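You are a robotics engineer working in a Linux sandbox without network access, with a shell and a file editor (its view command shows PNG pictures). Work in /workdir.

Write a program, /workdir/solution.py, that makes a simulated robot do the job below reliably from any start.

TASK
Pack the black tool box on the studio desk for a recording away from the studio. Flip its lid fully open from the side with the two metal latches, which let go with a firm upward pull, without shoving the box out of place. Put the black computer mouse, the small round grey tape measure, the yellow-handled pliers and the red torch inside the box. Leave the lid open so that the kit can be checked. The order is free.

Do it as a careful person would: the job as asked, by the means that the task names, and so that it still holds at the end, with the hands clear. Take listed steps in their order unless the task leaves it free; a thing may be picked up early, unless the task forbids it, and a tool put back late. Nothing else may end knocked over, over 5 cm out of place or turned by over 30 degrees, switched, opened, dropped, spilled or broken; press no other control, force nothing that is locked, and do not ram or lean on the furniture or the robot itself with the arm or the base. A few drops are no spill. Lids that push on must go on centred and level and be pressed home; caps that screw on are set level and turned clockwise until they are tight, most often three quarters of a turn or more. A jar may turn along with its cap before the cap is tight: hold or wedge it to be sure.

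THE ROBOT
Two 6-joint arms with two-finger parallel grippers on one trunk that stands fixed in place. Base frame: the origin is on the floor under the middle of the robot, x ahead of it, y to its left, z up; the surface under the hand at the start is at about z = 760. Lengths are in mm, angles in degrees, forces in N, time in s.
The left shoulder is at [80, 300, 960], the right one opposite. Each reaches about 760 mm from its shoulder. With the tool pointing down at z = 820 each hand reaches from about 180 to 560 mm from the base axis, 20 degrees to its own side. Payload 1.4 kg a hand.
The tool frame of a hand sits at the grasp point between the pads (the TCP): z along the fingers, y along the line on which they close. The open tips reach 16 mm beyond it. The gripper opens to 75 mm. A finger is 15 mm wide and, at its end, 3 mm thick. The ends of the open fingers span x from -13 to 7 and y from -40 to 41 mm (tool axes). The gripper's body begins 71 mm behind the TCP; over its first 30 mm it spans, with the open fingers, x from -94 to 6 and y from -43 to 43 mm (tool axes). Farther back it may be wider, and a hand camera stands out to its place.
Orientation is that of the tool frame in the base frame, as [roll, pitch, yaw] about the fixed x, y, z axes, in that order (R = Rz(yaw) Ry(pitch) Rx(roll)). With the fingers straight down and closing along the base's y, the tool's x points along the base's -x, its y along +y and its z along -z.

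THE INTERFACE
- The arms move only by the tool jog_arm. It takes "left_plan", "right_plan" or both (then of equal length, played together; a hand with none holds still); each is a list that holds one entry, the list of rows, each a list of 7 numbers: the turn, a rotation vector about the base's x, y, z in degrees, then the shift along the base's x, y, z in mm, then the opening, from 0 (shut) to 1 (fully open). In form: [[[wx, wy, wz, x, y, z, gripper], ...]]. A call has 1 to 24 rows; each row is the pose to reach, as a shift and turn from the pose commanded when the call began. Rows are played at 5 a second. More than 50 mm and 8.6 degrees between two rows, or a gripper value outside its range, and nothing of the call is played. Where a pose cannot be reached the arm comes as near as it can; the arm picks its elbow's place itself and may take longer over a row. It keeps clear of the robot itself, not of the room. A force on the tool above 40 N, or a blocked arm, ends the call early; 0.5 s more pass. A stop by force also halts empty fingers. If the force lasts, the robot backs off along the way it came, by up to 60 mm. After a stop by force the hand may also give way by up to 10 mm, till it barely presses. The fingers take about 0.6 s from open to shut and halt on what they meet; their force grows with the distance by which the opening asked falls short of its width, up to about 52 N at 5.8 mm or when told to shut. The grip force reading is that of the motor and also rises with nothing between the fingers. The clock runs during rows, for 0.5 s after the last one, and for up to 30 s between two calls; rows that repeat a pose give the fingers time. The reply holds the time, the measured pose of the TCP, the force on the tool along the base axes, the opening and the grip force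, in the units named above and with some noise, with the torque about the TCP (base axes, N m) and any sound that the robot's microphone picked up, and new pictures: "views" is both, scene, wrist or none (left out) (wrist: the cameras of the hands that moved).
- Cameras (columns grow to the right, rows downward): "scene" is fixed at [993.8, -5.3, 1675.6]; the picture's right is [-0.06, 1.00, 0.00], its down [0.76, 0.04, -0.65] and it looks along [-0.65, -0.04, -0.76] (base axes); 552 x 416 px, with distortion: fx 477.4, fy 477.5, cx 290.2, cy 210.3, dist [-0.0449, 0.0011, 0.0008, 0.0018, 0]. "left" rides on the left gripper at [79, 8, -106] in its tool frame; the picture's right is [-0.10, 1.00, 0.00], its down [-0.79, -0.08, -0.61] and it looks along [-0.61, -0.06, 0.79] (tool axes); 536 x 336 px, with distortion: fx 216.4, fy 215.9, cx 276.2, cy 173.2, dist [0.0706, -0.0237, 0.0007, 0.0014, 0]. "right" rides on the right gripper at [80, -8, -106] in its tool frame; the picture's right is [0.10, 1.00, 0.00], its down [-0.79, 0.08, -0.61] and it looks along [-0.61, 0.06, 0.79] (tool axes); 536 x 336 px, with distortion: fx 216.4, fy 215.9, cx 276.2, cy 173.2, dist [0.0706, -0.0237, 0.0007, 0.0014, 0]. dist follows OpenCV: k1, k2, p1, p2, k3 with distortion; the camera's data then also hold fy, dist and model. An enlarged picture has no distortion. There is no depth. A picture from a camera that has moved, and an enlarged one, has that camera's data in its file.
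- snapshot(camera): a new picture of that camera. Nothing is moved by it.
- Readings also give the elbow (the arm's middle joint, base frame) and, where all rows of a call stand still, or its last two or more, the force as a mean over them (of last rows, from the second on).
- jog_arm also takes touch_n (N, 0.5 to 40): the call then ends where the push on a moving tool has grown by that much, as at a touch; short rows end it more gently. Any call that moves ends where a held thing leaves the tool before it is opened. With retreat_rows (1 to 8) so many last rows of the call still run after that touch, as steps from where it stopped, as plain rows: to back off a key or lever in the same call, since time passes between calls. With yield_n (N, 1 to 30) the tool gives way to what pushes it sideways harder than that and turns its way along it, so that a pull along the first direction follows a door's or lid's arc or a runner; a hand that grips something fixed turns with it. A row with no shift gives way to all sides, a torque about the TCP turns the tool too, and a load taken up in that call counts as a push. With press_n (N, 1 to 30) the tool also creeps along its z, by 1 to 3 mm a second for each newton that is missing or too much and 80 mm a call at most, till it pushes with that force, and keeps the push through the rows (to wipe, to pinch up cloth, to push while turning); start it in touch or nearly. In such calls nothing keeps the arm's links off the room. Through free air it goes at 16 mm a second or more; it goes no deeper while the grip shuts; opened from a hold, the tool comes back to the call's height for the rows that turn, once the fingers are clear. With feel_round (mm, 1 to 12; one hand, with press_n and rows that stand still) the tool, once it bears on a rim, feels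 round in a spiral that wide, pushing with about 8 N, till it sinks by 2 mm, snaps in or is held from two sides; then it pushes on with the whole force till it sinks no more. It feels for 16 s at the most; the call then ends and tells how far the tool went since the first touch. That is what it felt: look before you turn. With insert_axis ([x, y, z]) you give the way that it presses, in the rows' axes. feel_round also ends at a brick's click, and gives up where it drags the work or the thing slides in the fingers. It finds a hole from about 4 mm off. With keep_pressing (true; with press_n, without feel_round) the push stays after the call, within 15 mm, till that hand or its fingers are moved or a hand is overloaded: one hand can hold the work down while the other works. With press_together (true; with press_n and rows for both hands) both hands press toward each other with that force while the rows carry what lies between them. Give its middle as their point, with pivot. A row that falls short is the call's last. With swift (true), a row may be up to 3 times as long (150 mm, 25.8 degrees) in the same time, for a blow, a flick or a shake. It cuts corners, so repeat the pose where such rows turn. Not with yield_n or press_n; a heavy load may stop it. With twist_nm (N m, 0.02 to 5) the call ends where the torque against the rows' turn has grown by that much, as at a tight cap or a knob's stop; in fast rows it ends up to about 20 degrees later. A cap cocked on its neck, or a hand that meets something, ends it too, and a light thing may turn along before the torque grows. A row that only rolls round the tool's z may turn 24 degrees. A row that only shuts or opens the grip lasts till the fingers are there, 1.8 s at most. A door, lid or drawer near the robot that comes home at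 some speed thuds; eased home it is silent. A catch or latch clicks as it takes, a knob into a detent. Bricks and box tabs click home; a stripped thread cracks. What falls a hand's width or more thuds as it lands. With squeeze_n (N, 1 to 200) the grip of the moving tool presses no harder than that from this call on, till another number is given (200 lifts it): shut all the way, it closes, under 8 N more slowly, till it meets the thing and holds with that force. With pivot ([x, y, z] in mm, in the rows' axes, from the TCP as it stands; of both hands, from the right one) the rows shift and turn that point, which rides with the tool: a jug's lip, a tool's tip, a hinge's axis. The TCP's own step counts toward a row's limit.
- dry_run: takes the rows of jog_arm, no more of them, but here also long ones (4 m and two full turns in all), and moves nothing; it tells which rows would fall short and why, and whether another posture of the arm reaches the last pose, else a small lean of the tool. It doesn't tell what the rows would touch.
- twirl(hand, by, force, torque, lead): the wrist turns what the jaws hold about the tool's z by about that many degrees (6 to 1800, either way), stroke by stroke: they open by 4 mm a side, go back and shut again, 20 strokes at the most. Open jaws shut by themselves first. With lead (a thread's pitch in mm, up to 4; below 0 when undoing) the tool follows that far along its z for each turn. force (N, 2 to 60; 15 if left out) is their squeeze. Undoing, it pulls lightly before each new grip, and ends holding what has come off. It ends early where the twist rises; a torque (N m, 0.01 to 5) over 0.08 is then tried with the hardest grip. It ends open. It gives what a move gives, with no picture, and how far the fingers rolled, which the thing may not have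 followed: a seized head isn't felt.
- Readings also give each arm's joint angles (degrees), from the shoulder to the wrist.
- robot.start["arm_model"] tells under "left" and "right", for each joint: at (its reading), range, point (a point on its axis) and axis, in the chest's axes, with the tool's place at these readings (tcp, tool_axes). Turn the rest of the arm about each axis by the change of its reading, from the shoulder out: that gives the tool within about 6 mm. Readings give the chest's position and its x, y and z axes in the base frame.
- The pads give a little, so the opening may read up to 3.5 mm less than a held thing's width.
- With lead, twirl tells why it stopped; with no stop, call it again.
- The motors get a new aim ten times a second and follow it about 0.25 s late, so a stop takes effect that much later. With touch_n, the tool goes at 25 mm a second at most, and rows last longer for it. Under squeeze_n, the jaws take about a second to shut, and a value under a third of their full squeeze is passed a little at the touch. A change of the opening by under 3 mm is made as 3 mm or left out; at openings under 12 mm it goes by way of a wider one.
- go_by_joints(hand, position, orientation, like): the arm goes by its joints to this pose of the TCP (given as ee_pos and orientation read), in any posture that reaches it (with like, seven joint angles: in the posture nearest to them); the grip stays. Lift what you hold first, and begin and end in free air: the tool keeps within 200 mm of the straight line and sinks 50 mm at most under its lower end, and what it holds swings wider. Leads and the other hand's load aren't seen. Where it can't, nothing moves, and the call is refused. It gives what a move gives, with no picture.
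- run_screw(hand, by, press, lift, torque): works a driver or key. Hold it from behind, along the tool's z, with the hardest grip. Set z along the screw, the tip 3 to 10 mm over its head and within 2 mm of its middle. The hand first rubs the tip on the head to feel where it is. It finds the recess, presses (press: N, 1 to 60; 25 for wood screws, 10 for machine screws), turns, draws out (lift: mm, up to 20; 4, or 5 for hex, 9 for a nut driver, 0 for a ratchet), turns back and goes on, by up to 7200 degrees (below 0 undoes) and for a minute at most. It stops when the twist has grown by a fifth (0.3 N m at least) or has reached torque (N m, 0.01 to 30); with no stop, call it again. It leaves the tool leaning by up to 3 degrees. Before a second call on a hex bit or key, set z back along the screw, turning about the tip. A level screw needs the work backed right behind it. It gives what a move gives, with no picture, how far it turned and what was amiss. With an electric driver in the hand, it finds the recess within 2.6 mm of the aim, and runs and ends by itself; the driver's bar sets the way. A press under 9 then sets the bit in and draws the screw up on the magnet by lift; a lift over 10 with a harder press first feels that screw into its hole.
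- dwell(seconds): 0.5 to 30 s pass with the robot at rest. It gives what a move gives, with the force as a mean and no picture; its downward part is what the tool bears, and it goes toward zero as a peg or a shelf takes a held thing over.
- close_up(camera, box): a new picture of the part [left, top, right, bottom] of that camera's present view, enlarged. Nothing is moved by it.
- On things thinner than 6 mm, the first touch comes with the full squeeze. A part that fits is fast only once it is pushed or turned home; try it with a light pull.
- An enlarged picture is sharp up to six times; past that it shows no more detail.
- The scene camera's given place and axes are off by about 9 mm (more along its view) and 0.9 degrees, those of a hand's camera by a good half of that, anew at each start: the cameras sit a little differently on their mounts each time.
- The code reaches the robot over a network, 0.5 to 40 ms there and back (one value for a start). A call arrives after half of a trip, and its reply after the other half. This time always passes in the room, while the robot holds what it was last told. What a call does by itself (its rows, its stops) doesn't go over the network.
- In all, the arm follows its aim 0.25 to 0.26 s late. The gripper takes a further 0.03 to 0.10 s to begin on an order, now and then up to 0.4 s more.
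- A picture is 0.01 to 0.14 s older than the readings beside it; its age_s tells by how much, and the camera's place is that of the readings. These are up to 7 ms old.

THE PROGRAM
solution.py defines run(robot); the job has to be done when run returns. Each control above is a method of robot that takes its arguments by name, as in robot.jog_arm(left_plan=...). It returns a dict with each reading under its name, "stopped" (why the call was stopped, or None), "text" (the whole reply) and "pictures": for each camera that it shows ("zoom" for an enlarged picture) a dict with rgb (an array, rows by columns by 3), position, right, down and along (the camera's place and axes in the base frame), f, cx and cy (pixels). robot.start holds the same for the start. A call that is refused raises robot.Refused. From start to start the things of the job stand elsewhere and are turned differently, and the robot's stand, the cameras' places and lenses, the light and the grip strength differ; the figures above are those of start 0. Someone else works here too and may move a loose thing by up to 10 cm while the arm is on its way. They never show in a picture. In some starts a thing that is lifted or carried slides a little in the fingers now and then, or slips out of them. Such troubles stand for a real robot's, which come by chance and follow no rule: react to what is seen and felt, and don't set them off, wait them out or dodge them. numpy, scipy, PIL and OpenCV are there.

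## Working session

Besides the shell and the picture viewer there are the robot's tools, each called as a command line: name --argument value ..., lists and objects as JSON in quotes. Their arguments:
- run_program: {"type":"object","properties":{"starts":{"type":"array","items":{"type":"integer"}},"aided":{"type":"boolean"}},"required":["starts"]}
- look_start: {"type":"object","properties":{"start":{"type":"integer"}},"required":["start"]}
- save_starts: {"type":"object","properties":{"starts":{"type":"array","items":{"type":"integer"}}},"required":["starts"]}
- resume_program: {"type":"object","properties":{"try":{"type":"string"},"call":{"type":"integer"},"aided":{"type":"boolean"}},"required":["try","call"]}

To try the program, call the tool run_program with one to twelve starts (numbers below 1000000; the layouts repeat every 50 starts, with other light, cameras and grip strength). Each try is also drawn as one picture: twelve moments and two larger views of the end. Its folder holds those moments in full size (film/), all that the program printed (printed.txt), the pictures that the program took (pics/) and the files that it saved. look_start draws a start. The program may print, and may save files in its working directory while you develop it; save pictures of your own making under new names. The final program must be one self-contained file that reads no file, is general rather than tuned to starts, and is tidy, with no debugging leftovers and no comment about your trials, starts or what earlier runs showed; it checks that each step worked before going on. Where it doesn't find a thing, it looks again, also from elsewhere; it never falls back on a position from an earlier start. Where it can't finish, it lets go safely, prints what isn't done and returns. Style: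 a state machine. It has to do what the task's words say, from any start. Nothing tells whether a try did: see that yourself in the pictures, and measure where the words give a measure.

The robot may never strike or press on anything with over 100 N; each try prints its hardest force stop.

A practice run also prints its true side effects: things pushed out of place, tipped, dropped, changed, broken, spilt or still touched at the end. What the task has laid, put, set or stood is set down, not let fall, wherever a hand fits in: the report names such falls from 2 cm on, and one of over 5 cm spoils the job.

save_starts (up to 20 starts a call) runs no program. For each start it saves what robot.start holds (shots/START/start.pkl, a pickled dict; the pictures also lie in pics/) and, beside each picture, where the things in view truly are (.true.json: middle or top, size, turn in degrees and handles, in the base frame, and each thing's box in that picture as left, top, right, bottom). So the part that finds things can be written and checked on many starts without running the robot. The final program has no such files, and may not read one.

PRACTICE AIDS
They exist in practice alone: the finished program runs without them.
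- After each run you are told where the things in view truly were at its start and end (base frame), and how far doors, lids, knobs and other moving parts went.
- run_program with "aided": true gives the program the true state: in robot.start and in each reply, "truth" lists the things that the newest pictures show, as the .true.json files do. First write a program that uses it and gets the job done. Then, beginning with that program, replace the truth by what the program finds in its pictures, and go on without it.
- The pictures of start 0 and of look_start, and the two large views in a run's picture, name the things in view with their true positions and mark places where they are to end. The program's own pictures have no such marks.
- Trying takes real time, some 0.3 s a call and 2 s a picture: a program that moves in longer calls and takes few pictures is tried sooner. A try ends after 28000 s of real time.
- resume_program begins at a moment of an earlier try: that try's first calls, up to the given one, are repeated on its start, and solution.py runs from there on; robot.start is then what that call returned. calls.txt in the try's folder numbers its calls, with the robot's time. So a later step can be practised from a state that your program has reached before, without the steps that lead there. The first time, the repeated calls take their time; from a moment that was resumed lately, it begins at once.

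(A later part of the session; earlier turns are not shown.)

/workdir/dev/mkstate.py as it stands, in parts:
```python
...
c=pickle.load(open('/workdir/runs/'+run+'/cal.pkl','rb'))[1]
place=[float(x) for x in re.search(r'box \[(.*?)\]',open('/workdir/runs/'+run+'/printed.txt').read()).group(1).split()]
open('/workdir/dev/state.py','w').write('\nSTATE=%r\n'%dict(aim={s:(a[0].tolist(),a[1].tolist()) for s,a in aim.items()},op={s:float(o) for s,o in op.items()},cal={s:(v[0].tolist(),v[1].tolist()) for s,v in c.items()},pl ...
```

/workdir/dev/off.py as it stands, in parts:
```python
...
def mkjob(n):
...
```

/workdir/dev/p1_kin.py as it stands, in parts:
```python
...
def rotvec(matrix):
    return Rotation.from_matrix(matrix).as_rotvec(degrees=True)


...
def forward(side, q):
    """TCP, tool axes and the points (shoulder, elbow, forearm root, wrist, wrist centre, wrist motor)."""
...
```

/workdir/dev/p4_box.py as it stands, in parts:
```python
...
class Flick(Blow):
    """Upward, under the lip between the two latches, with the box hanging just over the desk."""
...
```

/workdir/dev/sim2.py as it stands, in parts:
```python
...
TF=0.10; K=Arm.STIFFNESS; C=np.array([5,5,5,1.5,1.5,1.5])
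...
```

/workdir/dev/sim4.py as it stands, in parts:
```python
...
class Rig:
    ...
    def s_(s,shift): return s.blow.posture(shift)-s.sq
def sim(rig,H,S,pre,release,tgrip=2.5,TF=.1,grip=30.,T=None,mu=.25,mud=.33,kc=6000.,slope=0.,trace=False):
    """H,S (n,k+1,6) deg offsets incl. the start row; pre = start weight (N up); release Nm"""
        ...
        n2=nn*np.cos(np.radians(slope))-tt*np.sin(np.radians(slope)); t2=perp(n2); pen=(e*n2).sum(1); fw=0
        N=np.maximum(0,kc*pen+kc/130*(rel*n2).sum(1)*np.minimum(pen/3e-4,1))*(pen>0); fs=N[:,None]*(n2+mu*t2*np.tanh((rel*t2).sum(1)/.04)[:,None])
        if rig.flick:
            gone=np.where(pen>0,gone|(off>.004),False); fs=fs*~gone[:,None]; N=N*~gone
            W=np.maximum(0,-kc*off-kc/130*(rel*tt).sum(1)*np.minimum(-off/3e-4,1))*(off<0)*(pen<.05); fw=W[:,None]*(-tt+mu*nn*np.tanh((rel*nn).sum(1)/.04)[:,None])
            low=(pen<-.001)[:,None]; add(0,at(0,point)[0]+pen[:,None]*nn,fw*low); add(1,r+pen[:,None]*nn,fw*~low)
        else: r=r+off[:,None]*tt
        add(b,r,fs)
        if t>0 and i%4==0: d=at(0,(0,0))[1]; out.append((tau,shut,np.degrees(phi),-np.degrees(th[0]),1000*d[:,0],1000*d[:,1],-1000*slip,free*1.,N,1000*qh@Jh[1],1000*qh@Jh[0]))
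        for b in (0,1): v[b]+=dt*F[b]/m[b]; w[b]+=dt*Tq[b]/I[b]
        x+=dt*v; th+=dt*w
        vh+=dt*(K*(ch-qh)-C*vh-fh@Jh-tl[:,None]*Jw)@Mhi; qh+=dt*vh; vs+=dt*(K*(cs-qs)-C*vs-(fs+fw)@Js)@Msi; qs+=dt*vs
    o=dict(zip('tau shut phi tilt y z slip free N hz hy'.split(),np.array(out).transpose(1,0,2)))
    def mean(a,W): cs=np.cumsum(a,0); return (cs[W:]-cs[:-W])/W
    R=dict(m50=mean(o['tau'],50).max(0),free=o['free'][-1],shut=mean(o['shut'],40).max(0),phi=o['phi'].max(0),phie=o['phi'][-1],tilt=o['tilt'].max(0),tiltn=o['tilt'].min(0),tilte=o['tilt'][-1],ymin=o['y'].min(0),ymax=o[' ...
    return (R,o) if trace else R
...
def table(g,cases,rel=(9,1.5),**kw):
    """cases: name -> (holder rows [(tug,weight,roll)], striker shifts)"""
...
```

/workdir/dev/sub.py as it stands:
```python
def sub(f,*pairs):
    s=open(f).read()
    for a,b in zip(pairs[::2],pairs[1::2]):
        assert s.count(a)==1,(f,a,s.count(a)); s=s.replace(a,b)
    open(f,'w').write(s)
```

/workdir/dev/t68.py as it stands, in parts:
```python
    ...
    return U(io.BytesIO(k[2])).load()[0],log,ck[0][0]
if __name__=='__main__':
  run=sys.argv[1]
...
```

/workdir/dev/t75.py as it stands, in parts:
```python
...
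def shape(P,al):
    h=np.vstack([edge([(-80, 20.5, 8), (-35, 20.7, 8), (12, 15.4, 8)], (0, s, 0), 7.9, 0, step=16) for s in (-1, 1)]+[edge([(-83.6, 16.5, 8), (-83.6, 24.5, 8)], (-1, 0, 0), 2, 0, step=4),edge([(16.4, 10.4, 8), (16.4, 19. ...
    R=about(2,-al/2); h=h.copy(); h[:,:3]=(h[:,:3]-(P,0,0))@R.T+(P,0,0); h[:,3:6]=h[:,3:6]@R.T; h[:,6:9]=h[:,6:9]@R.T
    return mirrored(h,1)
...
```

```bash
cd /workdir/dev; cat > t84.py <<'EOF'
from sim4 import *
g=Rig(mkjob(int(sys.argv[1]))); print(g.lift.side,g.lift.choice,type(g.blow).__name__,g.blow.choice)
W=17; cases={}
for i,(tugs,s) in enumerate(Flick.LEVELS):
    s=list(s)+[Flick.CLEAR]
    cases['old%d'%i]=([(t,W) for t in tugs]+[((0,-32),2)],s)
    cases['new%d r10'%i]=([(t,W) for t in tugs[:-1]]+[(tugs[-1],W,10),((0,-31),7,10)],s)
    cases['new%d last'%i]=([(t,W) for t in tugs]+[((0,-31),7,10)],s)
t=time.time(); table(g,cases,rel=(9,2.0,1.3)); print(time.time()-t)
EOF
export OMP_NUM_THREADS=1 OPENBLAS_NUM_THREADS=1; python3 t84.py 16
```

```text
left [  1.  -12.6  10.1  33.2  -3.3] Flick [ -3.   -0.8   9.6 -89.8]
old0                       9 m50 2.26 free   0 shut 0.00 phi   0 phie   0 tilt   3 tiltn  -2 tilte   0 ymin   0 ymax  15 ye   4 z  16 ze -36 slip  -0 N  25 hz -37 hy   5
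                           2.0 m50 1.63 free   1 shut 1.82 phi  19 phie   2 tilt   0 tiltn -19 tilte  -0 ymin   0 ymax  47 ye  14 z   1 ze -36 slip  -0 N  25 hz -34 hy  15
                           1.3 m50 1.24 free   1 shut 1.67 phi  19 phie   2 tilt   0 tiltn -18 tilte  -0 ymin   0 ymax  45 ye  15 z   1 ze -36 slip  -0 N  25 hz -34 hy  17
new0 r10                   9 m50 2.29 free   0 shut 0.00 phi   0 phie   0 tilt   8 tiltn  -0 tilte   8 ymin  -0 ymax  29 ye  12 z  15 ze -23 slip  -0 N  25 hz -25 hy  39
                           2.0 m50 1.58 free   1 shut 0.00 phi  22 phie  11 tilt   0 tiltn -17 tilte  -0 ymin   0 ymax  56 ye  20 z   1 ze -36 slip  -0 N  25 hz -17 hy  35
                           1.3 m50 1.24 free   1 shut 0.00 phi  21 phie  12 tilt   0 tiltn -16 tilte  -0 ymin   0 ymax  56 ye  20 z   1 ze -36 slip  -0 N  25 hz -17 hy  36
new0 last                  9 m50 2.26 free   0 shut 0.00 phi   0 phie   0 tilt   8 tiltn  -2 tilte   8 ymin   0 ymax  14 ye  12 z  16 ze -23 slip  -0 N  25 hz -25 hy  39
                           2.0 m50 1.63 free   1 shut 0.00 phi  19 phie  11 tilt   0 tiltn -19 tilte  -0 ymin   0 ymax  51 ye  20 z   1 ze -36 slip  -0 N  25 hz -17 hy  35
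                           1.3 m50 1.24 free   1 shut 0.00 phi  19 phie  12 tilt   0 tiltn -18 tilte  -0 ymin   0 ymax  48 ye  20 z   1 ze -36 slip  -0 N  25 hz -16 hy  36
old1                       9 m50 2.37 free   0 shut 0.00 phi   0 phie   0 tilt   6 tiltn  -0 tilte   2 ymin -14 ymax   2 ye -12 z   1 ze -33 slip  -0 N  29 hz -34 hy  -4
                           2.0 m50 1.58 free   1 shut 0.05 phi  14 phie   3 tilt   1 tiltn  -8 tilte   0 ymin  -1 ymax   5 ye   3 z   1 ze -36 slip  -0 N  28 hz -32 hy   7
                           1.3 m50 1.23 free   1 shut 0.00 phi  14 phie   3 tilt   0 tiltn  -8 tilte   0 ymin   0 ymax   6 ye   3 z   1 ze -36 slip  -0 N  28 hz -31 hy   7
new1 r10                   9 m50 2.40 free   0 shut 0.00 phi   0 phie   0 tilt  10 tiltn  -0 tilte   9 ymin -12 ymax   3 ye   2 z   1 ze -21 slip  -0 N  29 hz -23 hy  33
                           2.0 m50 1.59 free   1 shut 0.00 phi  15 phie  13 tilt   1 tiltn  -6 tilte  -0 ymin  -1 ymax  10 ye  10 z   1 ze -36 slip  -0 N  28 hz -14 hy  28
                           1.3 m50 1.23 free   1 shut 0.00 phi  15 phie  14 tilt   0 tiltn  -6 tilte  -0 ymin   0 ymax  10 ye  10 z   1 ze -36 slip  -0 N  28 hz -14 hy  28
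new1 last                  9 m50 2.37 free   0 shut 0.00 phi   0 phie   0 tilt   9 tiltn  -0 tilte   9 ymin -12 ymax   4 ye   4 z   1 ze -21 slip  -0 N  29 hz -24 hy  35
                           2.0 m50 1.58 free   1 shut 0.00 phi  14 phie  14 tilt   1 tiltn  -8 tilte  -0 ymin  -1 ymax  10 ye  10 z   1 ze -36 slip  -0 N  28 hz -14 hy  29
                           1.3 m50 1.23 free   1 shut 0.00 phi  14 phie  14 tilt   0 tiltn  -8 tilte  -0 ymin   0 ymax  10 ye  10 z   1 ze -36 slip  -0 N  28 hz -13 hy  29
old2                       9 m50 2.44 free   0 shut 0.00 phi   0 phie   0 tilt   6 tiltn  -0 tilte   3 ymin -16 ymax   1 ye -15 z   1 ze -32 slip  -0 N  33 hz -33 hy  -6
                           2.0 m50 1.50 free   1 shut 0.00 phi   9 phie   3 tilt   3 tiltn  -4 tilte   0 ymin  -6 ymax   1 ye  -5 z   1 ze -36 slip  -0 N  32 hz -32 hy  -1
                           1.3 m50 1.23 free   1 shut 0.00 phi   9 phie   3 tilt   1 tiltn  -4 tilte   0 ymin  -6 ymax   1 ye  -5 z   1 ze -36 slip  -0 N  31 hz -31 hy  -1
new2 r10                   9 m50 2.45 free   0 shut 0.00 phi   0 phie   0 tilt   9 tiltn  -0 tilte   9 ymin -12 ymax   4 ye   3 z   1 ze -21 slip  -0 N  32 hz -24 hy  34
                           2.0 m50 1.51 free   1 shut 0.00 phi  15 phie  14 tilt   3 tiltn  -1 tilte   0 ymin  -6 ymax   1 ye  -1 z   1 ze -36 slip  -0 N  32 hz -13 hy  19
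                           1.3 m50 1.23 free   1 shut 0.00 phi  15 phie  15 tilt   1 tiltn  -1 tilte   0 ymin  -4 ymax   1 ye  -2 z   1 ze -36 slip  -0 N  31 hz -12 hy  19
new2 last                  9 m50 2.44 free   0 shut 0.00 phi   0 phie   0 tilt   8 tiltn  -0 tilte   8 ymin -14 ymax   9 ye   9 z   1 ze -22 slip  -0 N  33 hz -25 hy  38
                           2.0 m50 1.50 free   1 shut 0.00 phi  14 phie  14 tilt   3 tiltn  -4 tilte  -0 ymin  -6 ymax   5 ye   5 z   1 ze -36 slip  -0 N  32 hz -14 hy  24
                           1.3 m50 1.23 free   1 shut 0.00 phi  14 phie  14 tilt   1 tiltn  -4 tilte   0 ymin  -6 ymax   4 ye   4 z   1 ze -36 slip  -0 N  31 hz -13 hy  23
old3                       9 m50 1.67 free   0 shut 0.00 phi   0 phie   0 tilt   4 tiltn  -5 tilte   3 ymin -19 ymax  55 ye -17 z   6 ze -31 slip  -0 N   0 hz -33 hy  -7
                           2.0 m50 1.67 free   0 shut 0.00 phi   0 phie   0 tilt   4 tiltn  -5 tilte   3 ymin -19 ymax  55 ye -17 z   6 ze -31 slip  -0 N   0 hz -33 hy  -7
                           1.3 m50 1.29 free   1 shut 1.90 phi  13 phie   2 tilt   0 tiltn -12 tilte  -0 ymin   0 ymax  55 ye  12 z   6 ze -36 slip  -0 N   0 hz -34 hy  13
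new3 r10                   9 m50 1.67 free   0 shut 0.00 phi   0 phie   0 tilt  11 tiltn  -5 tilte  11 ymin  -7 ymax  55 ye  -7 z   6 ze -19 slip  -0 N   0 hz -22 hy  29
                           2.0 m50 1.67 free   0 shut 0.00 phi   0 phie   0 tilt  11 tiltn  -5 tilte  11 ymin  -7 ymax  55 ye  -7 z   6 ze -19 slip  -0 N   0 hz -22 hy  29
                           1.3 m50 1.28 free   1 shut 1.22 phi  18 phie  11 tilt   0 tiltn  -8 tilte  -0 ymin   0 ymax  55 ye  21 z   6 ze -36 slip  -0 N   0 hz -17 hy  36
new3 last                  9 m50 1.70 free   0 shut 0.00 phi   0 phie   0 tilt  10 tiltn  -5 tilte  10 ymin  -8 ymax  55 ye  -3 z   6 ze -20 slip  -0 N   0 hz -23 hy  31
                           2.0 m50 1.70 free   0 shut 0.00 phi   0 phie   0 tilt  10 tiltn  -5 tilte  10 ymin  -8 ymax  55 ye  -3 z   6 ze -20 slip  -0 N   0 hz -23 hy  31
                           1.3 m50 1.29 free   1 shut 1.78 phi  17 phie  11 tilt   0 tiltn -11 tilte  -0 ymin   0 ymax  55 ye  22 z   6 ze -36 slip  -0 N   0 hz -18 hy  37
2.7550406455993652
```

```bash
cd /workdir/dev
cat > t85.py <<'EOF'
from sim4 import *
def lin(g):
    if not hasattr(g,'L'):
        g.L=np.array([(g.h((20,0),0)-g.h((-20,0),0))/40,(g.h((0,20),0)-g.h((0,-20),0))/40,(g.h((0,0),0,5)-g.h((0,0),0,-5))/10]); g.W=g.h((0,0),10)/10
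        g.LS=np.array([(g.s_((20,0))-g.s_((-20,0)))/40,(g.s_((0,20))-g.s_((0,-20)))/40])
    return g
PERT=np.array([(0,0,30,.1,2.5,20),(-3,4,32,.115,3.2,24),(3,-4,27,.085,1.8,20),(-3,-4,29,.09,3,24)])
def size(g,side,q0,Q):
    tcp,ax,_=forward(side,q0+Q); return np.maximum(np.linalg.norm(np.diff(tcp,axis=1),axis=-1)/147,np.linalg.norm(rotvec(ax[:,1:]@np.swapaxes(ax[:,:-1],-1,-2)),axis=-1)/25.3).max(1)
def evalA(g,h,s,release=9,pert=PERT,tail=True):
    """h (n,k,3) holder rows, s (n,k+1,2) striker start and rows"""
    lin(g); n,k=h.shape[:2]; P=len(pert); w0=17. if g.flick else -7.
    H=np.concatenate([np.zeros((n,1,3)),h],1)@g.L+w0*g.W; S=s@g.LS
    if tail: H=np.concatenate([H,np.tile(np.array([0,5-g.blow.HANG,6])@g.L+5*g.W,(n,1,1))],1); S=np.concatenate([S,np.tile(np.array(g.blow.CLEAR)@g.LS,(n,1,1))],1)
    big=np.maximum(size(g,g.lift.side,g.hq,H[:,:k+1]),size(g,g.blow.side,g.sq,S[:,:k+1]))
    H=np.repeat(H,P,0); S=np.repeat(S,P,0); p=np.tile(pert,(n,1)); S=S+(p[:,:2]@g.LS)[:,None]
    R=sim(g,H,S,17.*g.flick,release,tgrip=p[:,4],TF=p[:,3],grip=p[:,2],slope=p[:,5:6]*g.flick,T=.2*k+.45)
    R={a:b.reshape(n,P) for a,b in R.items()}; R['big']=big[:,None]+0*R['m50']; return R
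def cost(R):
    pen=np.maximum(R['ymax']-35,0)/40+np.maximum(-30-R['ymin'],0)/40+np.maximum(R['slip']-4,0)/6+np.maximum(R['tilt']-14,0)/20+np.maximum(-14-R['tiltn'],0)/20+np.maximum(R['big']-1,0)*5+np.maximum(R['z']-30,0)/50+np.maximum(R['N']-70,0)/30
    v=R['m50']-pen; return (v.mean(1)+v.min(1))/2
def rep(R,i): return ' '.join('%s %s'%(k,np.round(v[i],2).tolist() if k=='m50' else np.round(v[i].min() if k in('ymin','tiltn') else v[i].max(),2 if k in ('big','shut') else 0)) for k,v in R.items() if k not in('free','phie','tilte','ze','hz','hy'))
def optimise(G,h,s,sh,ss,iters=14,n=120,seed=0):
    rng=np.random.default_rng(seed); mu=np.r_[np.ravel(h),np.ravel(s)].astype(float); sd=np.r_[np.broadcast_to(sh,np.shape(h)).ravel(),np.broadcast_to(ss,np.shape(s)).ravel()].astype(float); nh=np.size(h); best=(-9,mu)
    for it in range(iters):
        X=mu+sd*rng.normal(size=(n,len(mu))); X[0]=mu; X[1]=best[1]; X[:,nh]=np.minimum(X[:,nh],-2) if G[0].flick else X[:,nh]
        v=np.mean([cost(evalA(g,X[:,:nh].reshape(n,-1,3),X[:,nh:].reshape(n,-1,2))) for g in G],0); o=np.argsort(-v)[:n//8]
        if v[o[0]]>best[0]: best=(v[o[0]],X[o[0]])
        w=np.linspace(1,.3,len(o)); w/=w.sum(); new=w@X[o]; sd=.65*sd+.35*np.sqrt(w@(X[o]-mu)**2); mu=new
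    x=np.round(best[1]); return best[0],x[:nh].reshape(-1,3),x[nh:].reshape(-1,2)
if __name__=='__main__':
    G=[Rig(mkjob(n)) for n in (16,2)]; seed=int(sys.argv[1])
    starts=[([(-48,-135,0),(0,0,0),(0,0,0)],[(-2,-52),(18,93),(-42,75),(-42,0)]),
            ([(0,-50,0),(20,80,8),(0,0,0)],[(-2,-52),(3,-70),(18,75),(-30,75)]),
            ([(0,40,5),(-20,-100,-10),(0,30,10)],[(-2,-52),(3,-70),(18,75),(-30,75)]),
            ([(-20,-40,-10),(20,60,15),(0,0,0)],[(-2,-70),(10,-20),(25,120),(-30,75)])]
    for h,s in starts[seed::2]:
        t=time.time(); v,h,s=optimise(G,h,s,(25,30,7),(10,22),iters=16); print(round(v,2),h.tolist(),s.tolist(),round(time.time()-t))
        for g in G: print('   ',rep(evalA(g,h[None],s[None]),0),flush=True)
EOF
export OMP_NUM_THREADS=1 OPENBLAS_NUM_THREADS=1; (timeout 570 python3 t85.py 0 > /tmp/o0.txt 2>&1 &) ; timeout 570 python3 t85.py 1 > /tmp/o1.txt 2>&1; sleep 5; cat /tmp/o0.txt /tmp/o1.txt
```

```text
Traceback (most recent call last):
  File "/workdir/dev/t85.py", line 38, in <module>
    t=time.time(); v,h,s=optimise(G,h,s,(25,30,7),(10,22),iters=16); print(round(v,2),h.tolist(),s.tolist(),round(time.time()-t))
                         ~~~~~~~~^^^^^^^^^^^^^^^^^^^^^^^^^^^^^^^^^^
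  File "/workdir/dev/t85.py", line 27, in optimise
    v=np.mean([cost(evalA(g,X[:,:nh].reshape(n,-1,3),X[:,nh:].reshape(n,-1,2))) for g in G],0); o=np.argsort(-v)[:n//8]
                    ~~~~~^^^^^^^^^^^^^^^^^^^^^^^^^^^^^^^^^^^^^^^^^^^^^^^^^^^^^
  File "/workdir/dev/t85.py", line 15, in evalA
    big=np.maximum(size(g,g.lift.side,g.hq,H[:,:k+1]),size(g,g.blow.side,g.sq,S[:,:k+1]))
                   ~~~~^^^^^^^^^^^^^^^^^^^^^^^^^^^^^^
  File "/workdir/dev/t85.py", line 9, in size
    tcp,ax,_=forward(side,q0+Q); return np.maximum(np.linalg.norm(np.diff(tcp,axis=1),axis=-1)/147,np.linalg.norm(rotvec(ax[:,1:]@np.swapaxes(ax[:,:-1],-1,-2)),axis=-1)/25.3).max(1)
                                                                                                                  ~~~~~~^^^^^^^^^^^^^^^^^^^^^^^^^^^^^^^^^^^^^^^
  File "<string>", line 31, in rotvec
  File "scipy/spatial/transform/_rotation.pyx", line 1128, in scipy.spatial.transform._rotation.Rotation.from_matrix
ValueError: Expected `matrix` to have shape (3, 3) or (N, 3, 3), got (120, 3, 3, 3)
Traceback (most recent call last):
  File "/workdir/dev/t85.py", line 38, in <module>
    t=time.time(); v,h,s=optimise(G,h,s,(25,30,7),(10,22),iters=16); print(round(v,2),h.tolist(),s.tolist(),round(time.time()-t))
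                         ~~~~~~~~^^^^^^^^^^^^^^^^^^^^^^^^^^^^^^^^^^
  File "/workdir/dev/t85.py", line 27, in optimise
    v=np.mean([cost(evalA(g,X[:,:nh].reshape(n,-1,3),X[:,nh:].reshape(n,-1,2))) for g in G],0); o=np.argsort(-v)[:n//8]
                    ~~~~~^^^^^^^^^^^^^^^^^^^^^^^^^^^^^^^^^^^^^^^^^^^^^^^^^^^^^
  File "/workdir/dev/t85.py", line 15, in evalA
    big=np.maximum(size(g,g.lift.side,g.hq,H[:,:k+1]),size(g,g.blow.side,g.sq,S[:,:k+1]))
                   ~~~~^^^^^^^^^^^^^^^^^^^^^^^^^^^^^^
  File "/workdir/dev/t85.py", line 9, in size
    tcp,ax,_=forward(side,q0+Q); return np.maximum(np.linalg.norm(np.diff(tcp,axis=1),axis=-1)/147,np.linalg.norm(rotvec(ax[:,1:]@np.swapaxes(ax[:,:-1],-1,-2)),axis=-1)/25.3).max(1)
                                                                                                                  ~~~~~~^^^^^^^^^^^^^^^^^^^^^^^^^^^^^^^^^^^^^^^
  File "<string>", line 31, in rotvec
  File "scipy/spatial/transform/_rotation.pyx", line 1128, in scipy.spatial.transform._rotation.Rotation.from_matrix
ValueError: Expected `matrix` to have shape (3, 3) or (N, 3, 3), got (120, 3, 3, 3)
```

```bash
cd /workdir/dev; python3 - <<'EOF'
from sub import sub
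sub('t85.py',"np.linalg.norm(rotvec(ax[:,1:]@np.swapaxes(ax[:,:-1],-1,-2)),axis=-1)/25.3","np.degrees(np.arccos(np.clip(((ax[:,1:]*ax[:,:-1]).sum((-1,-2))-1)/2,-1,1)))/25.3")
EOF
export OMP_NUM_THREADS=1 OPENBLAS_NUM_THREADS=1; (timeout 570 python3 t85.py 0 > /tmp/o0.txt 2>&1 &) ; timeout 570 python3 t85.py 1 > /tmp/o1.txt 2>&1; sleep 5; cat /tmp/o0.txt /tmp/o1.txt
```

```text
2.78 [[-46.0, -90.0, -0.0], [-0.0, 31.0, 12.0], [8.0, -16.0, 8.0]] [[-4.0, -108.0], [19.0, 38.0], [-39.0, 106.0], [-62.0, 3.0]] 93
    m50 [2.82, 2.8, 2.88, 2.92] shut 0.0 phi 1.0 tilt 8.0 tiltn -1.0 ymin -24.0 ymax 9.0 ye -8.0 z 22.0 slip -0.0 N 34.0 big 1.0
    m50 [2.72, 2.72, 2.79, 2.71] shut 0.0 phi 1.0 tilt 7.0 tiltn -1.0 ymin -11.0 ymax 8.0 ye -8.0 z 19.0 slip -0.0 N 36.0 big 1.0
3.48 [[-40.0, 42.0, 11.0], [8.0, -83.0, 3.0], [-2.0, 50.0, -3.0]] [[-9.0, -68.0], [-11.0, -129.0], [28.0, 14.0], [-20.0, 151.0]] 99
    m50 [3.65, 3.43, 3.79, 3.62] shut 0.0 phi 1.0 tilt 9.0 tiltn -0.0 ymin -34.0 ymax 14.0 ye -11.0 z 34.0 slip -0.0 N 52.0 big 1.0
    m50 [3.62, 3.37, 3.76, 3.57] shut 0.0 phi 1.0 tilt 7.0 tiltn -1.0 ymin -16.0 ymax 10.0 ye -0.0 z 32.0 slip -0.0 N 55.0 big 1.0
3.12 [[8.0, -39.0, 21.0], [-27.0, -37.0, 0.0], [3.0, -110.0, -7.0]] [[-8.0, -171.0], [36.0, -44.0], [17.0, 86.0], [-25.0, 74.0]] 94
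    m50 [3.29, 3.15, 3.4, 3.26] shut 0.0 phi 1.0 tilt 9.0 tiltn -0.0 ymin -26.0 ymax 29.0 ye 0.0 z 9.0 slip -0.0 N 42.0 big 0.96
    m50 [3.03, 3.08, 3.04, 3.15] shut 0.0 phi 1.0 tilt 8.0 tiltn -0.0 ymin -23.0 ymax 24.0 ye -1.0 z 3.0 slip -0.0 N 40.0 big 0.99
2.95 [[-14.0, -60.0, 2.0], [-30.0, 6.0, 12.0], [25.0, -77.0, 2.0]] [[-9.0, -136.0], [21.0, 7.0], [11.0, 151.0], [-33.0, 75.0]] 99
    m50 [3.03, 2.94, 3.0, 3.08] shut 0.0 phi 1.0 tilt 9.0 tiltn -0.0 ymin -17.0 ymax 9.0 ye 2.0 z 29.0 slip -0.0 N 38.0 big 0.99
    m50 [2.95, 2.91, 2.95, 2.97] shut 0.0 phi 1.0 tilt 8.0 tiltn -0.0 ymin -20.0 ymax 5.0 ye -3.0 z 15.0 slip -0.0 N 37.0 big 0.98
```

```bash
cd /workdir/dev; python3 - <<'EOF'
from sub import sub
sub('sim4.py',"1000*qh@Jh[1],1000*qh@Jh[0]))","1000*qh@Jh[1],1000*qh@Jh[0],1000*qs@Js[1]))","free N hz hy'.split()","free N hz hy sz'.split()","hy=o['hy'][-1])","hy=o['hy'][-1],sz=o['sz'].min(0),st=o['sz'].max(0))")
sub('t85.py',"+np.maximum(R['N']-70,0)/30","+np.maximum(R['N']-70,0)/30+np.maximum(SZ-R['sz'],0)/25","PERT=np.array","SZ=-68\nPERT=np.array","k in('ymin','tiltn')","k in('ymin','tiltn','sz')")
s=open('t85.py').read(); i=s.index("    starts=["); j=s.index("    for h,s in starts")
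s=s[:i]+'''    starts=[([(-46,-90,0),(0,31,12),(8,-16,8)],[(-4,-62),(19,78),(-39,106),(-62,3)]),
            ([(-40,42,11),(8,-83,3),(-2,50,-3)],[(-9,-50),(-11,-75),(28,64),(-20,151)]),
            ([(8,20,21),(-27,-100,0),(3,-10,-7)],[(-8,-60),(16,-60),(27,80),(-25,74)]),
            ([(0,-50,0),(20,80,8),(0,0,0)],[(-2,-52),(3,-70),(18,75),(-30,75)]),
            ([(-30,50,0),(-10,-80,0),(0,50,8)],[(-2,-62),(3,-62),(22,80),(-10,140)]),
            ([(-14,-100,2),(-10,30,12),(0,0,2)],[(-9,-62),(21,80),(11,151),(-33,75)])]
'''+s[j:]
open('t85.py','w').write(s)
EOF
export OMP_NUM_THREADS=1 OPENBLAS_NUM_THREADS=1; (timeout 570 python3 t85.py 0 > /tmp/o0.txt 2>&1 &) ; timeout 570 python3 t85.py 1 > /tmp/o1.txt 2>&1; sleep 8; cat /tmp/o0.txt /tmp/o1.txt
```

```text
2.54 [[-62.0, -108.0, 7.0], [3.0, 41.0, 26.0], [34.0, -15.0, 2.0]] [[-3.0, -66.0], [30.0, 74.0], [-16.0, 141.0], [-51.0, 13.0]] 97
    m50 [2.64, 2.51, 2.65, 2.69] shut 0.0 phi 1.0 tilt 13.0 tiltn -0.0 ymin -21.0 ymax 4.0 ye -13.0 z 26.0 slip -0.0 N 32.0 sz -70.0 st 129.0 big 0.98
    m50 [2.63, 2.49, 2.66, 2.66] shut 0.0 phi 1.0 tilt 13.0 tiltn -0.0 ymin -21.0 ymax 2.0 ye -9.0 z 20.0 slip -0.0 N 33.0 sz -70.0 st 136.0 big 1.01
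3.24 [[-8.0, 41.0, 27.0], [-2.0, -102.0, 8.0], [16.0, -17.0, 9.0]] [[-30.0, -26.0], [18.0, -81.0], [49.0, 56.0], [-7.0, 187.0]] 99
    m50 [3.4, 3.3, 3.55, 3.46] shut 0.0 phi 1.0 tilt 13.0 tiltn -0.0 ymin -20.0 ymax 26.0 ye -15.0 z 36.0 slip -0.0 N 46.0 sz -67.0 st 157.0 big 0.99
    m50 [3.41, 3.1, 3.42, 3.36] shut 0.0 phi 1.0 tilt 11.0 tiltn -0.0 ymin -7.0 ymax 24.0 ye -4.0 z 32.0 slip -0.0 N 50.0 sz -66.0 st 161.0 big 0.98
3.25 [[-28.0, 42.0, 21.0], [-1.0, -95.0, 8.0], [4.0, -0.0, -1.0]] [[-42.0, -12.0], [-1.0, -87.0], [32.0, 51.0], [-1.0, 180.0]] 98
    m50 [3.51, 3.33, 3.7, 3.46] shut 0.0 phi 1.0 tilt 13.0 tiltn -0.0 ymin -42.0 ymax 9.0 ye -26.0 z 36.0 slip -0.0 N 51.0 sz -70.0 st 148.0 big 0.98
    m50 [3.52, 3.2, 3.57, 3.38] shut 0.0 phi 1.0 tilt 10.0 tiltn -0.0 ymin -29.0 ymax 8.0 ye -22.0 z 33.0 slip -0.0 N 53.0 sz -70.0 st 152.0 big 1.0
3.44 [[-37.0, 43.0, 18.0], [8.0, -81.0, 7.0], [-5.0, 41.0, -4.0]] [[-13.0, 24.0], [-39.0, -83.0], [42.0, 40.0], [6.0, 179.0]] 97
    m50 [3.7, 3.48, 3.61, 3.79] shut 0.0 phi 1.0 tilt 12.0 tiltn -0.0 ymin -22.0 ymax 8.0 ye -0.0 z 42.0 slip -0.0 N 50.0 sz -66.0 st 139.0 big 0.98
    m50 [3.59, 3.45, 3.51, 3.71] shut 0.0 phi 1.0 tilt 11.0 tiltn -1.0 ymin -19.0 ymax 7.0 ye 2.0 z 35.0 slip -0.0 N 55.0 sz -66.0 st 142.0 big 0.99
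2.78 [[2.0, -10.0, 24.0], [-19.0, -59.0, 4.0], [55.0, -49.0, 14.0]] [[-9.0, -59.0], [35.0, -65.0], [7.0, 78.0], [-23.0, 63.0]] 98
    m50 [3.05, 1.86, 3.13, 3.07] shut 0.0 phi 1.0 tilt 15.0 tiltn -0.0 ymin -39.0 ymax 27.0 ye 12.0 z 11.0 slip -0.0 N 37.0 sz -65.0 st 85.0 big 1.01
    m50 [2.66, 2.67, 2.9, 2.87] shut 0.0 phi 1.0 tilt 14.0 tiltn -0.0 ymin -26.0 ymax 21.0 ye 9.0 z 8.0 slip -0.0 N 34.0 sz -64.0 st 78.0 big 1.0
2.56 [[-68.0, -120.0, 4.0], [9.0, 10.0, 27.0], [23.0, -40.0, 8.0]] [[-2.0, -66.0], [28.0, 72.0], [1.0, 206.0], [-24.0, 88.0]] 98
    m50 [2.62, 2.55, 2.67, 2.71] shut 0.0 phi 1.0 tilt 14.0 tiltn -1.0 ymin -24.0 ymax 5.0 ye -9.0 z 3.0 slip -0.0 N 33.0 sz -70.0 st 196.0 big 0.96
    m50 [2.61, 2.52, 2.66, 2.63] shut 0.0 phi 1.0 tilt 13.0 tiltn -1.0 ymin -13.0 ymax 7.0 ye -10.0 z 1.0 slip -0.0 N 32.0 sz -70.0 st 206.0 big 0.97
```

```bash
cd /workdir/dev; cat > t86.py <<'EOF'
from t85 import *
def both(g,h,s):
    R=evalA(g,h,s); Q=evalA(g,h,s,2.5,PERT[:2]); return R,Q
def cost2(g,h,s):
    R,Q=both(g,h,s)
    v=cost(R)-np.maximum(R['st'].max(1)-105,0)/60-np.maximum(R['m50'].mean(1)-3.45,0)*.7
    pen=np.maximum(Q['shut']-.6,0)/4+np.maximum(abs(Q['ye'])-12,0)/50+np.maximum(Q['ymax']-45,0)/60+np.maximum(Q['phi']-28,0)/30+np.maximum(Q['st']-115,0)/100
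    return v-pen.mean(1)-abs(h[:,:,2]).sum(1)/400
def optimise(G,h,s,sh,ss,iters=14,n=100,seed=0):
    rng=np.random.default_rng(seed); mu=np.r_[np.ravel(h),np.ravel(s)].astype(float); sd=np.r_[np.broadcast_to(sh,np.shape(h)).ravel(),np.broadcast_to(ss,np.shape(s)).ravel()].astype(float); nh=np.size(h); best=(-9,mu); sd[nh:nh+2]=0
    for it in range(iters):
        X=mu+sd*rng.normal(size=(n,len(mu))); X[0]=mu; X[1]=best[1]; X[:,-2]=np.minimum(X[:,-2],-12)
        v=np.mean([cost2(g,X[:,:nh].reshape(n,-1,3),X[:,nh:].reshape(n,-1,2)) for g in G],0); o=np.argsort(-v)[:n//8]
        if v[o[0]]>best[0]: best=(v[o[0]],X[o[0]])
        w=np.linspace(1,.3,len(o)); w/=w.sum(); new=w@X[o]; sd=.65*sd+.35*np.sqrt(w@(X[o]-mu)**2); mu=new
    x=np.round(best[1]); return best[0],x[:nh].reshape(-1,3),x[nh:].reshape(-1,2)
if __name__=='__main__':
    G=[Rig(mkjob(n)) for n in (16,35,0)]; seed=int(sys.argv[1])
    starts=[([(-30,43,15),(8,-81,7),(-5,30,0)],[(-2,-52),(-8,-70),(35,65),(-15,125)]),
            ([(-10,45,8),(0,-85,4),(0,0,5)],[(-2,-52),(-2,-70),(25,70),(-20,110)])]
    for h,s in starts[seed::2]:
        t=time.time(); v,h,s=optimise(G,h,s,(16,18,5),(10,12),iters=22); print(round(v,2),h.tolist(),s.tolist(),round(time.time()-t))
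        for g in G:
            for R in both(g,h[None],s[None]): print('   ',rep(R,0),flush=True)
EOF
export OMP_NUM_THREADS=1 OPENBLAS_NUM_THREADS=1; (timeout 570 python3 t86.py 0 > /tmp/o0.txt 2>&1 &) ; timeout 570 python3 t86.py 1 > /tmp/o1.txt 2>&1; sleep 8; cat /tmp/o0.txt /tmp/o1.txt
```

```text
3.12 [[-18.0, 37.0, 17.0], [0.0, -105.0, 8.0], [1.0, -2.0, -1.0]] [[-2.0, -52.0], [-22.0, -76.0], [57.0, 18.0], [-19.0, 131.0]] 335
    m50 [3.43, 3.21, 3.3, 3.41] shut 0.0 phi 1.0 tilt 8.0 tiltn -1.0 ymin -26.0 ymax 22.0 ye -24.0 z 30.0 slip -0.0 N 43.0 sz -70.0 st 102.0 big 0.99
    m50 [2.04, 1.98] shut 0.0 phi 19.0 tilt 6.0 tiltn -14.0 ymin -1.0 ymax 19.0 ye 15.0 z 29.0 slip -0.0 N 43.0 sz -65.0 st 95.0 big 0.99
    m50 [3.28, 3.1, 3.34, 3.24] shut 0.0 phi 1.0 tilt 7.0 tiltn -1.0 ymin -29.0 ymax 21.0 ye -25.0 z 35.0 slip -0.0 N 39.0 sz -69.0 st 103.0 big 0.99
    m50 [2.05, 2.12] shut 0.0 phi 19.0 tilt 4.0 tiltn -12.0 ymin 0.0 ymax 16.0 ye 7.0 z 34.0 slip -0.0 N 36.0 sz -64.0 st 89.0 big 0.99
    m50 [3.42, 3.14, 3.51, 3.34] shut 0.0 phi 1.0 tilt 8.0 tiltn -1.0 ymin -25.0 ymax 24.0 ye -22.0 z 31.0 slip -0.0 N 47.0 sz -70.0 st 103.0 big 0.96
    m50 [2.01, 1.91] shut 0.0 phi 19.0 tilt 6.0 tiltn -13.0 ymin -1.0 ymax 18.0 ye 14.0 z 29.0 slip -0.0 N 44.0 sz -65.0 st 98.0 big 0.96
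3.1 [[-19.0, 31.0, 20.0], [-6.0, -115.0, 11.0], [-7.0, -28.0, -1.0]] [[-2.0, -52.0], [-7.0, -78.0], [60.0, 48.0], [-21.0, 122.0]] 335
    m50 [3.22, 3.19, 3.32, 3.28] shut 0.0 phi 1.0 tilt 11.0 tiltn -1.0 ymin -20.0 ymax 19.0 ye -15.0 z 28.0 slip -0.0 N 47.0 sz -71.0 st 101.0 big 1.0
    m50 [1.97, 1.99] shut 0.0 phi 15.0 tilt 8.0 tiltn -10.0 ymin -1.0 ymax 19.0 ye 11.0 z 27.0 slip -0.0 N 44.0 sz -66.0 st 92.0 big 1.0
    m50 [3.29, 3.1, 3.4, 3.22] shut 0.0 phi 1.0 tilt 9.0 tiltn -1.0 ymin -32.0 ymax 21.0 ye -27.0 z 34.0 slip -0.0 N 44.0 sz -69.0 st 103.0 big 1.0
    m50 [1.95, 1.99] shut 0.0 phi 18.0 tilt 5.0 tiltn -10.0 ymin -3.0 ymax 16.0 ye 2.0 z 33.0 slip -0.0 N 40.0 sz -64.0 st 86.0 big 1.0
    m50 [3.42, 3.17, 3.49, 3.33] shut 0.0 phi 1.0 tilt 10.0 tiltn -1.0 ymin -17.0 ymax 22.0 ye -13.0 z 30.0 slip -0.0 N 52.0 sz -71.0 st 104.0 big 0.99
    m50 [1.98, 1.86] shut 0.0 phi 15.0 tilt 8.0 tiltn -11.0 ymin -1.0 ymax 19.0 ye 9.0 z 28.0 slip -0.0 N 47.0 sz -66.0 st 97.0 big 0.99
```

```bash
cd /workdir; grep -H "blow\|^lift\|click" runs/04[2-9]*/printed.txt runs/05[01]*/printed.txt | sed 's/runs\///; s/\/printed.txt//' | cut -c1-150
```

```text
042_start16:lift left 18 [  0.5 -10.8   7.9  32.2  -1.1] 15 Flick [ -1.3  -2.9   8.9 -89.1] 7
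042_start16:74 blow 0 width 17.2 | lid 35.3 z 1 122 box [ -1.4 -25. ] 2.0
042_start16:lift left 18 [  0.9 -11.3   6.6  26.1  -2.8] 16 Flick [ -0.2   4.6  15.9 -86.6] 2
042_start16:lift left 18 [-0.9 24.7  6.  26.6 -1.5] 15 Flick [  1.7   4.6  15.7 -86.7] 2
042_start16:171 blow 2 width 19.1 | lid 28.8 z 1 102 box [ -2.8 -54.2] 1.0
043_start16:lift left 18 [  0.9 -11.1   7.8  32.1  -3.1] 15 Flick
043_start16:lift left 18 [  0.3 -13.6   7.9  26.6  -9.4] 15 Flick [ -1.1   5.3  15.7 -86.6] 2
043_start16:  call 155 heard: click
043_start16:lift right 18 [ 0.3 39.9 -1.4 27.5 11.4] 12 Flick [ 2.5 21.   6.3 96.8] 6
043_start16:210 blow 1 width 21.8 | lid -0.0 z 1 1 box [ 26.4 -13.9] -23.0
043_start16:lift right 18 [  1.   35.8 -21.3  14.1  14.6] 11 Flick [ -0.7 -33.1   1.2 -98.7] 11
043_start16:290 blow 3 width 22.0 | lid 0.1 z 11 0 box [ 42.  -31.1] 1.0
043_start16:lift left 20 [-0.9 31.9  5.9 21.5 -1.4] 15 (array([-17.4,  13.3,   1.5,   3.2,  -7.4,  22.8, -90.1]), 22)
044_start16:lift left 18 [  0.5 -10.8   7.9  32.2  -1.1] 15 Flick [ -0.    1.   10.1 -89.8] 6
044_start16:lift left 18 [  0.2 -10.7   8.8  32.5   0.9] 15 Flick [ -2.7   1.8   8.8 -89.8] 6
044_start16:110 blow 1 width 18.9 | lid 28.3 z 1 101 box [  0.8 -24. ] 2.0
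044_start16:lift left 18 [  0.8 -13.4   6.6  25.5  -6.9] 15 Flick [ -0.1   4.6  15.3 -86.6] 2
044_start16:lift right 18 [ 0.2 32.9  2.8 31.   2.3] 13 Flick [-0.6 -5.4 16.6 86.8] 1
044_start16:lift left 20 [  0.5 -19.4   9.8  28.    0.1] 15 (array([ 25.4,  17. ,  -0.9,   3.4,  -6.9,  22.9, -90.2]), 22)
044_start16:lift right 18 [ 0.5 41.9  2.5 31.3 15. ] 8 Flick [-1.3 13.8  8.4 93.8] 8
044_start16:291 blow 3 width 18.7 | lid 31.7 z 1 112 box [  8.6 -28.6] -2.0
044_start16:lift left 18 [  0.2 -10.6   7.3  27.9  -2.5] 16 Flick [  1.8   4.9  15.6 -86.6] 2
044_start16:lift left 18 [  0.7 -10.6   7.8  31.4   0.2] 15 Flick [  1.3  11.4   8.3 -82.6] 6
044_start16:lift left 18 [-0.6 23.2  5.9 22.6 -1.7] 16 Flick [ -1.   13.4  14.7 -82.5] -1
044_start16:lift left 20 [  0.1 -16.3   7.4  33.4  -2.3] 14 (array([  4.7,   4.2,   0.4,   2.2,  -7.1,  22.9, -89.5]), 22)
045_start16:lift left 20 [  0.1 -15.7  11.9  33.8  -0.7] 14
046_start16:lift left 18 [  0.5 -10.8   7.9  32.2  -1.1] 15 Flick [ -0.    1.   10.1 -89.8] 6
046_start16:89 blow 0 width 18.9 | lid 28.0 z 1 100 box [ -5.6 -16.2] 2.0
046_start16:lift left 20 [  0.3 -13.7   8.7  32.2  -1.2] 15 (array([ 0.6, -6.1,  2.6, -2.1, -6.7, 23. , 90.1]), 22)
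047_start7:lift left 18 [  0.5 -10.8   7.9  32.2  -1.1] 15 Flick [ -0.    1.   10.1 -89.8] 6
047_start7:lift left 18 [ -0.3  43.7  10.7  38.5 -17.3] 5 Flick [  2.9 -21.    1.9 -93.9] 12
047_start7:123 blow 0 width 22.1 | lid 0.0 z 1 1 box [47.4 64.6] 185.0
047_start7:lift left 18 [-0.6 39.2 13.9 41.6 -6.7] 3 Flick [ 12.7 -18.1  -0.  -84.3] 3
047_start7:192 blow 1 width 21.8 | lid -0.0 z 1 1 box [56.2 65.4] 183.0
047_start7:lift left 18 [ -0.3  40.6   9.4  36.8 -14.7] 8 Flick [  4.5 -21.3   1.7 -92.6] 12
048_start7:lift left 18 [ -1.  -16.4 -19.4 -12.9   2.6] 17 Knock [  0.8   9.1   8.2 -86.7] 9
048_start7:86 blow 0 width 21.8 | lid -0.0 z 1 1 box [ 18.5 -14.4] 3.0
048_start7:113 blow 1 width 22.1 | lid 0.0 z 1 1 box [ 37.1 -18.8] 5.0
048_start7:137 blow 2 width 0.0 | lid -0.0 z 1 1 box [ 60.7 -27.7] 10.0
048_start7:lift left 18 [  0.2  23.3 -25.1 -13.3   1.6] 16 Knock [  -2.     8.7    9.2 -117.8] 9
048_start7:182 blow 3 width 21.1 | lid 2.4 z 1 10 box [ 15.5 -19.4] 3.0
048_start7:lift right 103 [  0.2 -21.2 -16.9  14.2  -0.4] 15 None
048_start7:lift left 18 [ -0.3 -17.5 -18.7 -11.9   1.7] 17 Knock [   1.     9.     9.4 -101.2] 9
048_start7:260 blow 4 width 22.1 | lid 2.6 z 1 10 box [ 17.2 -18.8] 3.0
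048_start7:286 blow 5 width 22.1 | lid 2.6 z 1 10 box [ 19.9 -23.1] 3.0
048_start7:312 blow 6 width 22.1 | lid 6.7 z 1 25 box [18.   4.8] 3.0
048_start7:335 blow 7 width 22.1 | lid 2.4 z 1 9 box [22.1 12.8] 3.0
048_start7:lift left 103 [ -1.  -22.3 -15.1  15.1   4.3] 15 None
049_start34:lift left 18 [-0.5  0.1 -8.9 -8.8 -0.5] 18 Knock [  1.4   7.6   6.9 -67.5] 9
049_start34:120 blow 0 width 22.1 | lid 3.0 z 1 12 box [ 6.4 -4.9] 1.0
049_start34:lift left 103 [  0.9   5.4 -11.5  15.    1.7] 16 None
050_start4:lift left 18 [  0.9 -12.1   7.6  25.1   0.5] 16 Flick [ -0.9  19.3  15.3 -82. ] 2
050_start4:95 blow 0 width 19.9 | lid 24.8 z 1 89 box [  0.9 -11. ] 0.0
050_start4:lift left 20 [  0.2 -18.2   6.6  22.8  -1.3] 16 (array([  8.2, -10. ,   2. ,   2. ,  -7.5,  21.9, -89.6]), 21)
050_start7:lift left 18 [ -0.9 -18.2 -17.6 -10.5   1.4] 17 Knock [  0.1   8.7   7.8 -83.1] 9
050_start7:88 blow 0 width 22.1 | lid -0.0 z 1 1 box [18.1 -4.5] 3.0
050_start7:lift right 18 [  0.9 -16.7 -19.7 -13.2  -2.4] 17 Knock [ 0.8 -8.6  8.5 93. ] 9
050_start7:139 blow 1 width 21.8 | lid 2.3 z 1 9 box [-9.2 17.9] -1.0
050_start7:lift right 103 [ -0.9  21.1 -23.   12.3  -2.9] 14 None
051_start10:lift left 18 [ -0.2 -17.2 -23.  -14.8   2.8] 17 Knock [  -0.1    9.9    8.3 -117.5] 9
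051_start10:88 blow 0 width 21.7 | lid -0.0 z 1 1 box [19.2  0.2] 2.0
051_start10:lift left 18 [ -0.2 -21.2 -20.6 -13.2   1.3] 17 Knock [  -2.6    9.6    8.4 -117.8] 9
051_start10:139 blow 1 width 21.7 | lid 2.2 z 1 9 box [25.7  7.6] 4.0
051_start10:lift left 18 [ -0.2 -24.  -18.8 -11.3   1.1] 17 Knock [  -1.2   10.     8.7 -117.4] 9
051_start10:184 blow 2 width 22.0 | lid 2.7 z 1 11 box [ 22.3 -11.2] 4.0
051_start10:lift left 18 [ -0.9 -22.5 -20.5 -11.8   2.9] 17 Knock [  -1.3    9.4    8.5 -117.3] 9
051_start10:lift left 103 [ -0.8 -20.3 -22.9  13.5   3.1] 14 None
051_start7:lift left 18 [ -0.6 -15.2 -19.7 -12.8   0.8] 17 Knock [  1.5   9.    8.6 -88.9] 9
051_start7:lift left 18 [ -0.3 -16.4 -19.6 -12.5   2.1] 17 Knock [  0.4   8.8   7.6 -89. ] 9
051_start7:107 blow 0 width 21.8 | lid -0.0 z 1 1 box [ 17.7 -22.5] 3.0
051_start7:133 blow 1 width 21.8 | lid 2.5 z 1 10 box [20. 10.] 3.0
051_start7:lift right 18 [  0.7 -17.7 -17.2 -11.7  -6.5] 17 Knock [ 1.3 -9.6  7.6 85.7] 9
051_start7:lift left 103 [ -0.6 -20.6 -14.2  14.6   4.1] 15 None
```

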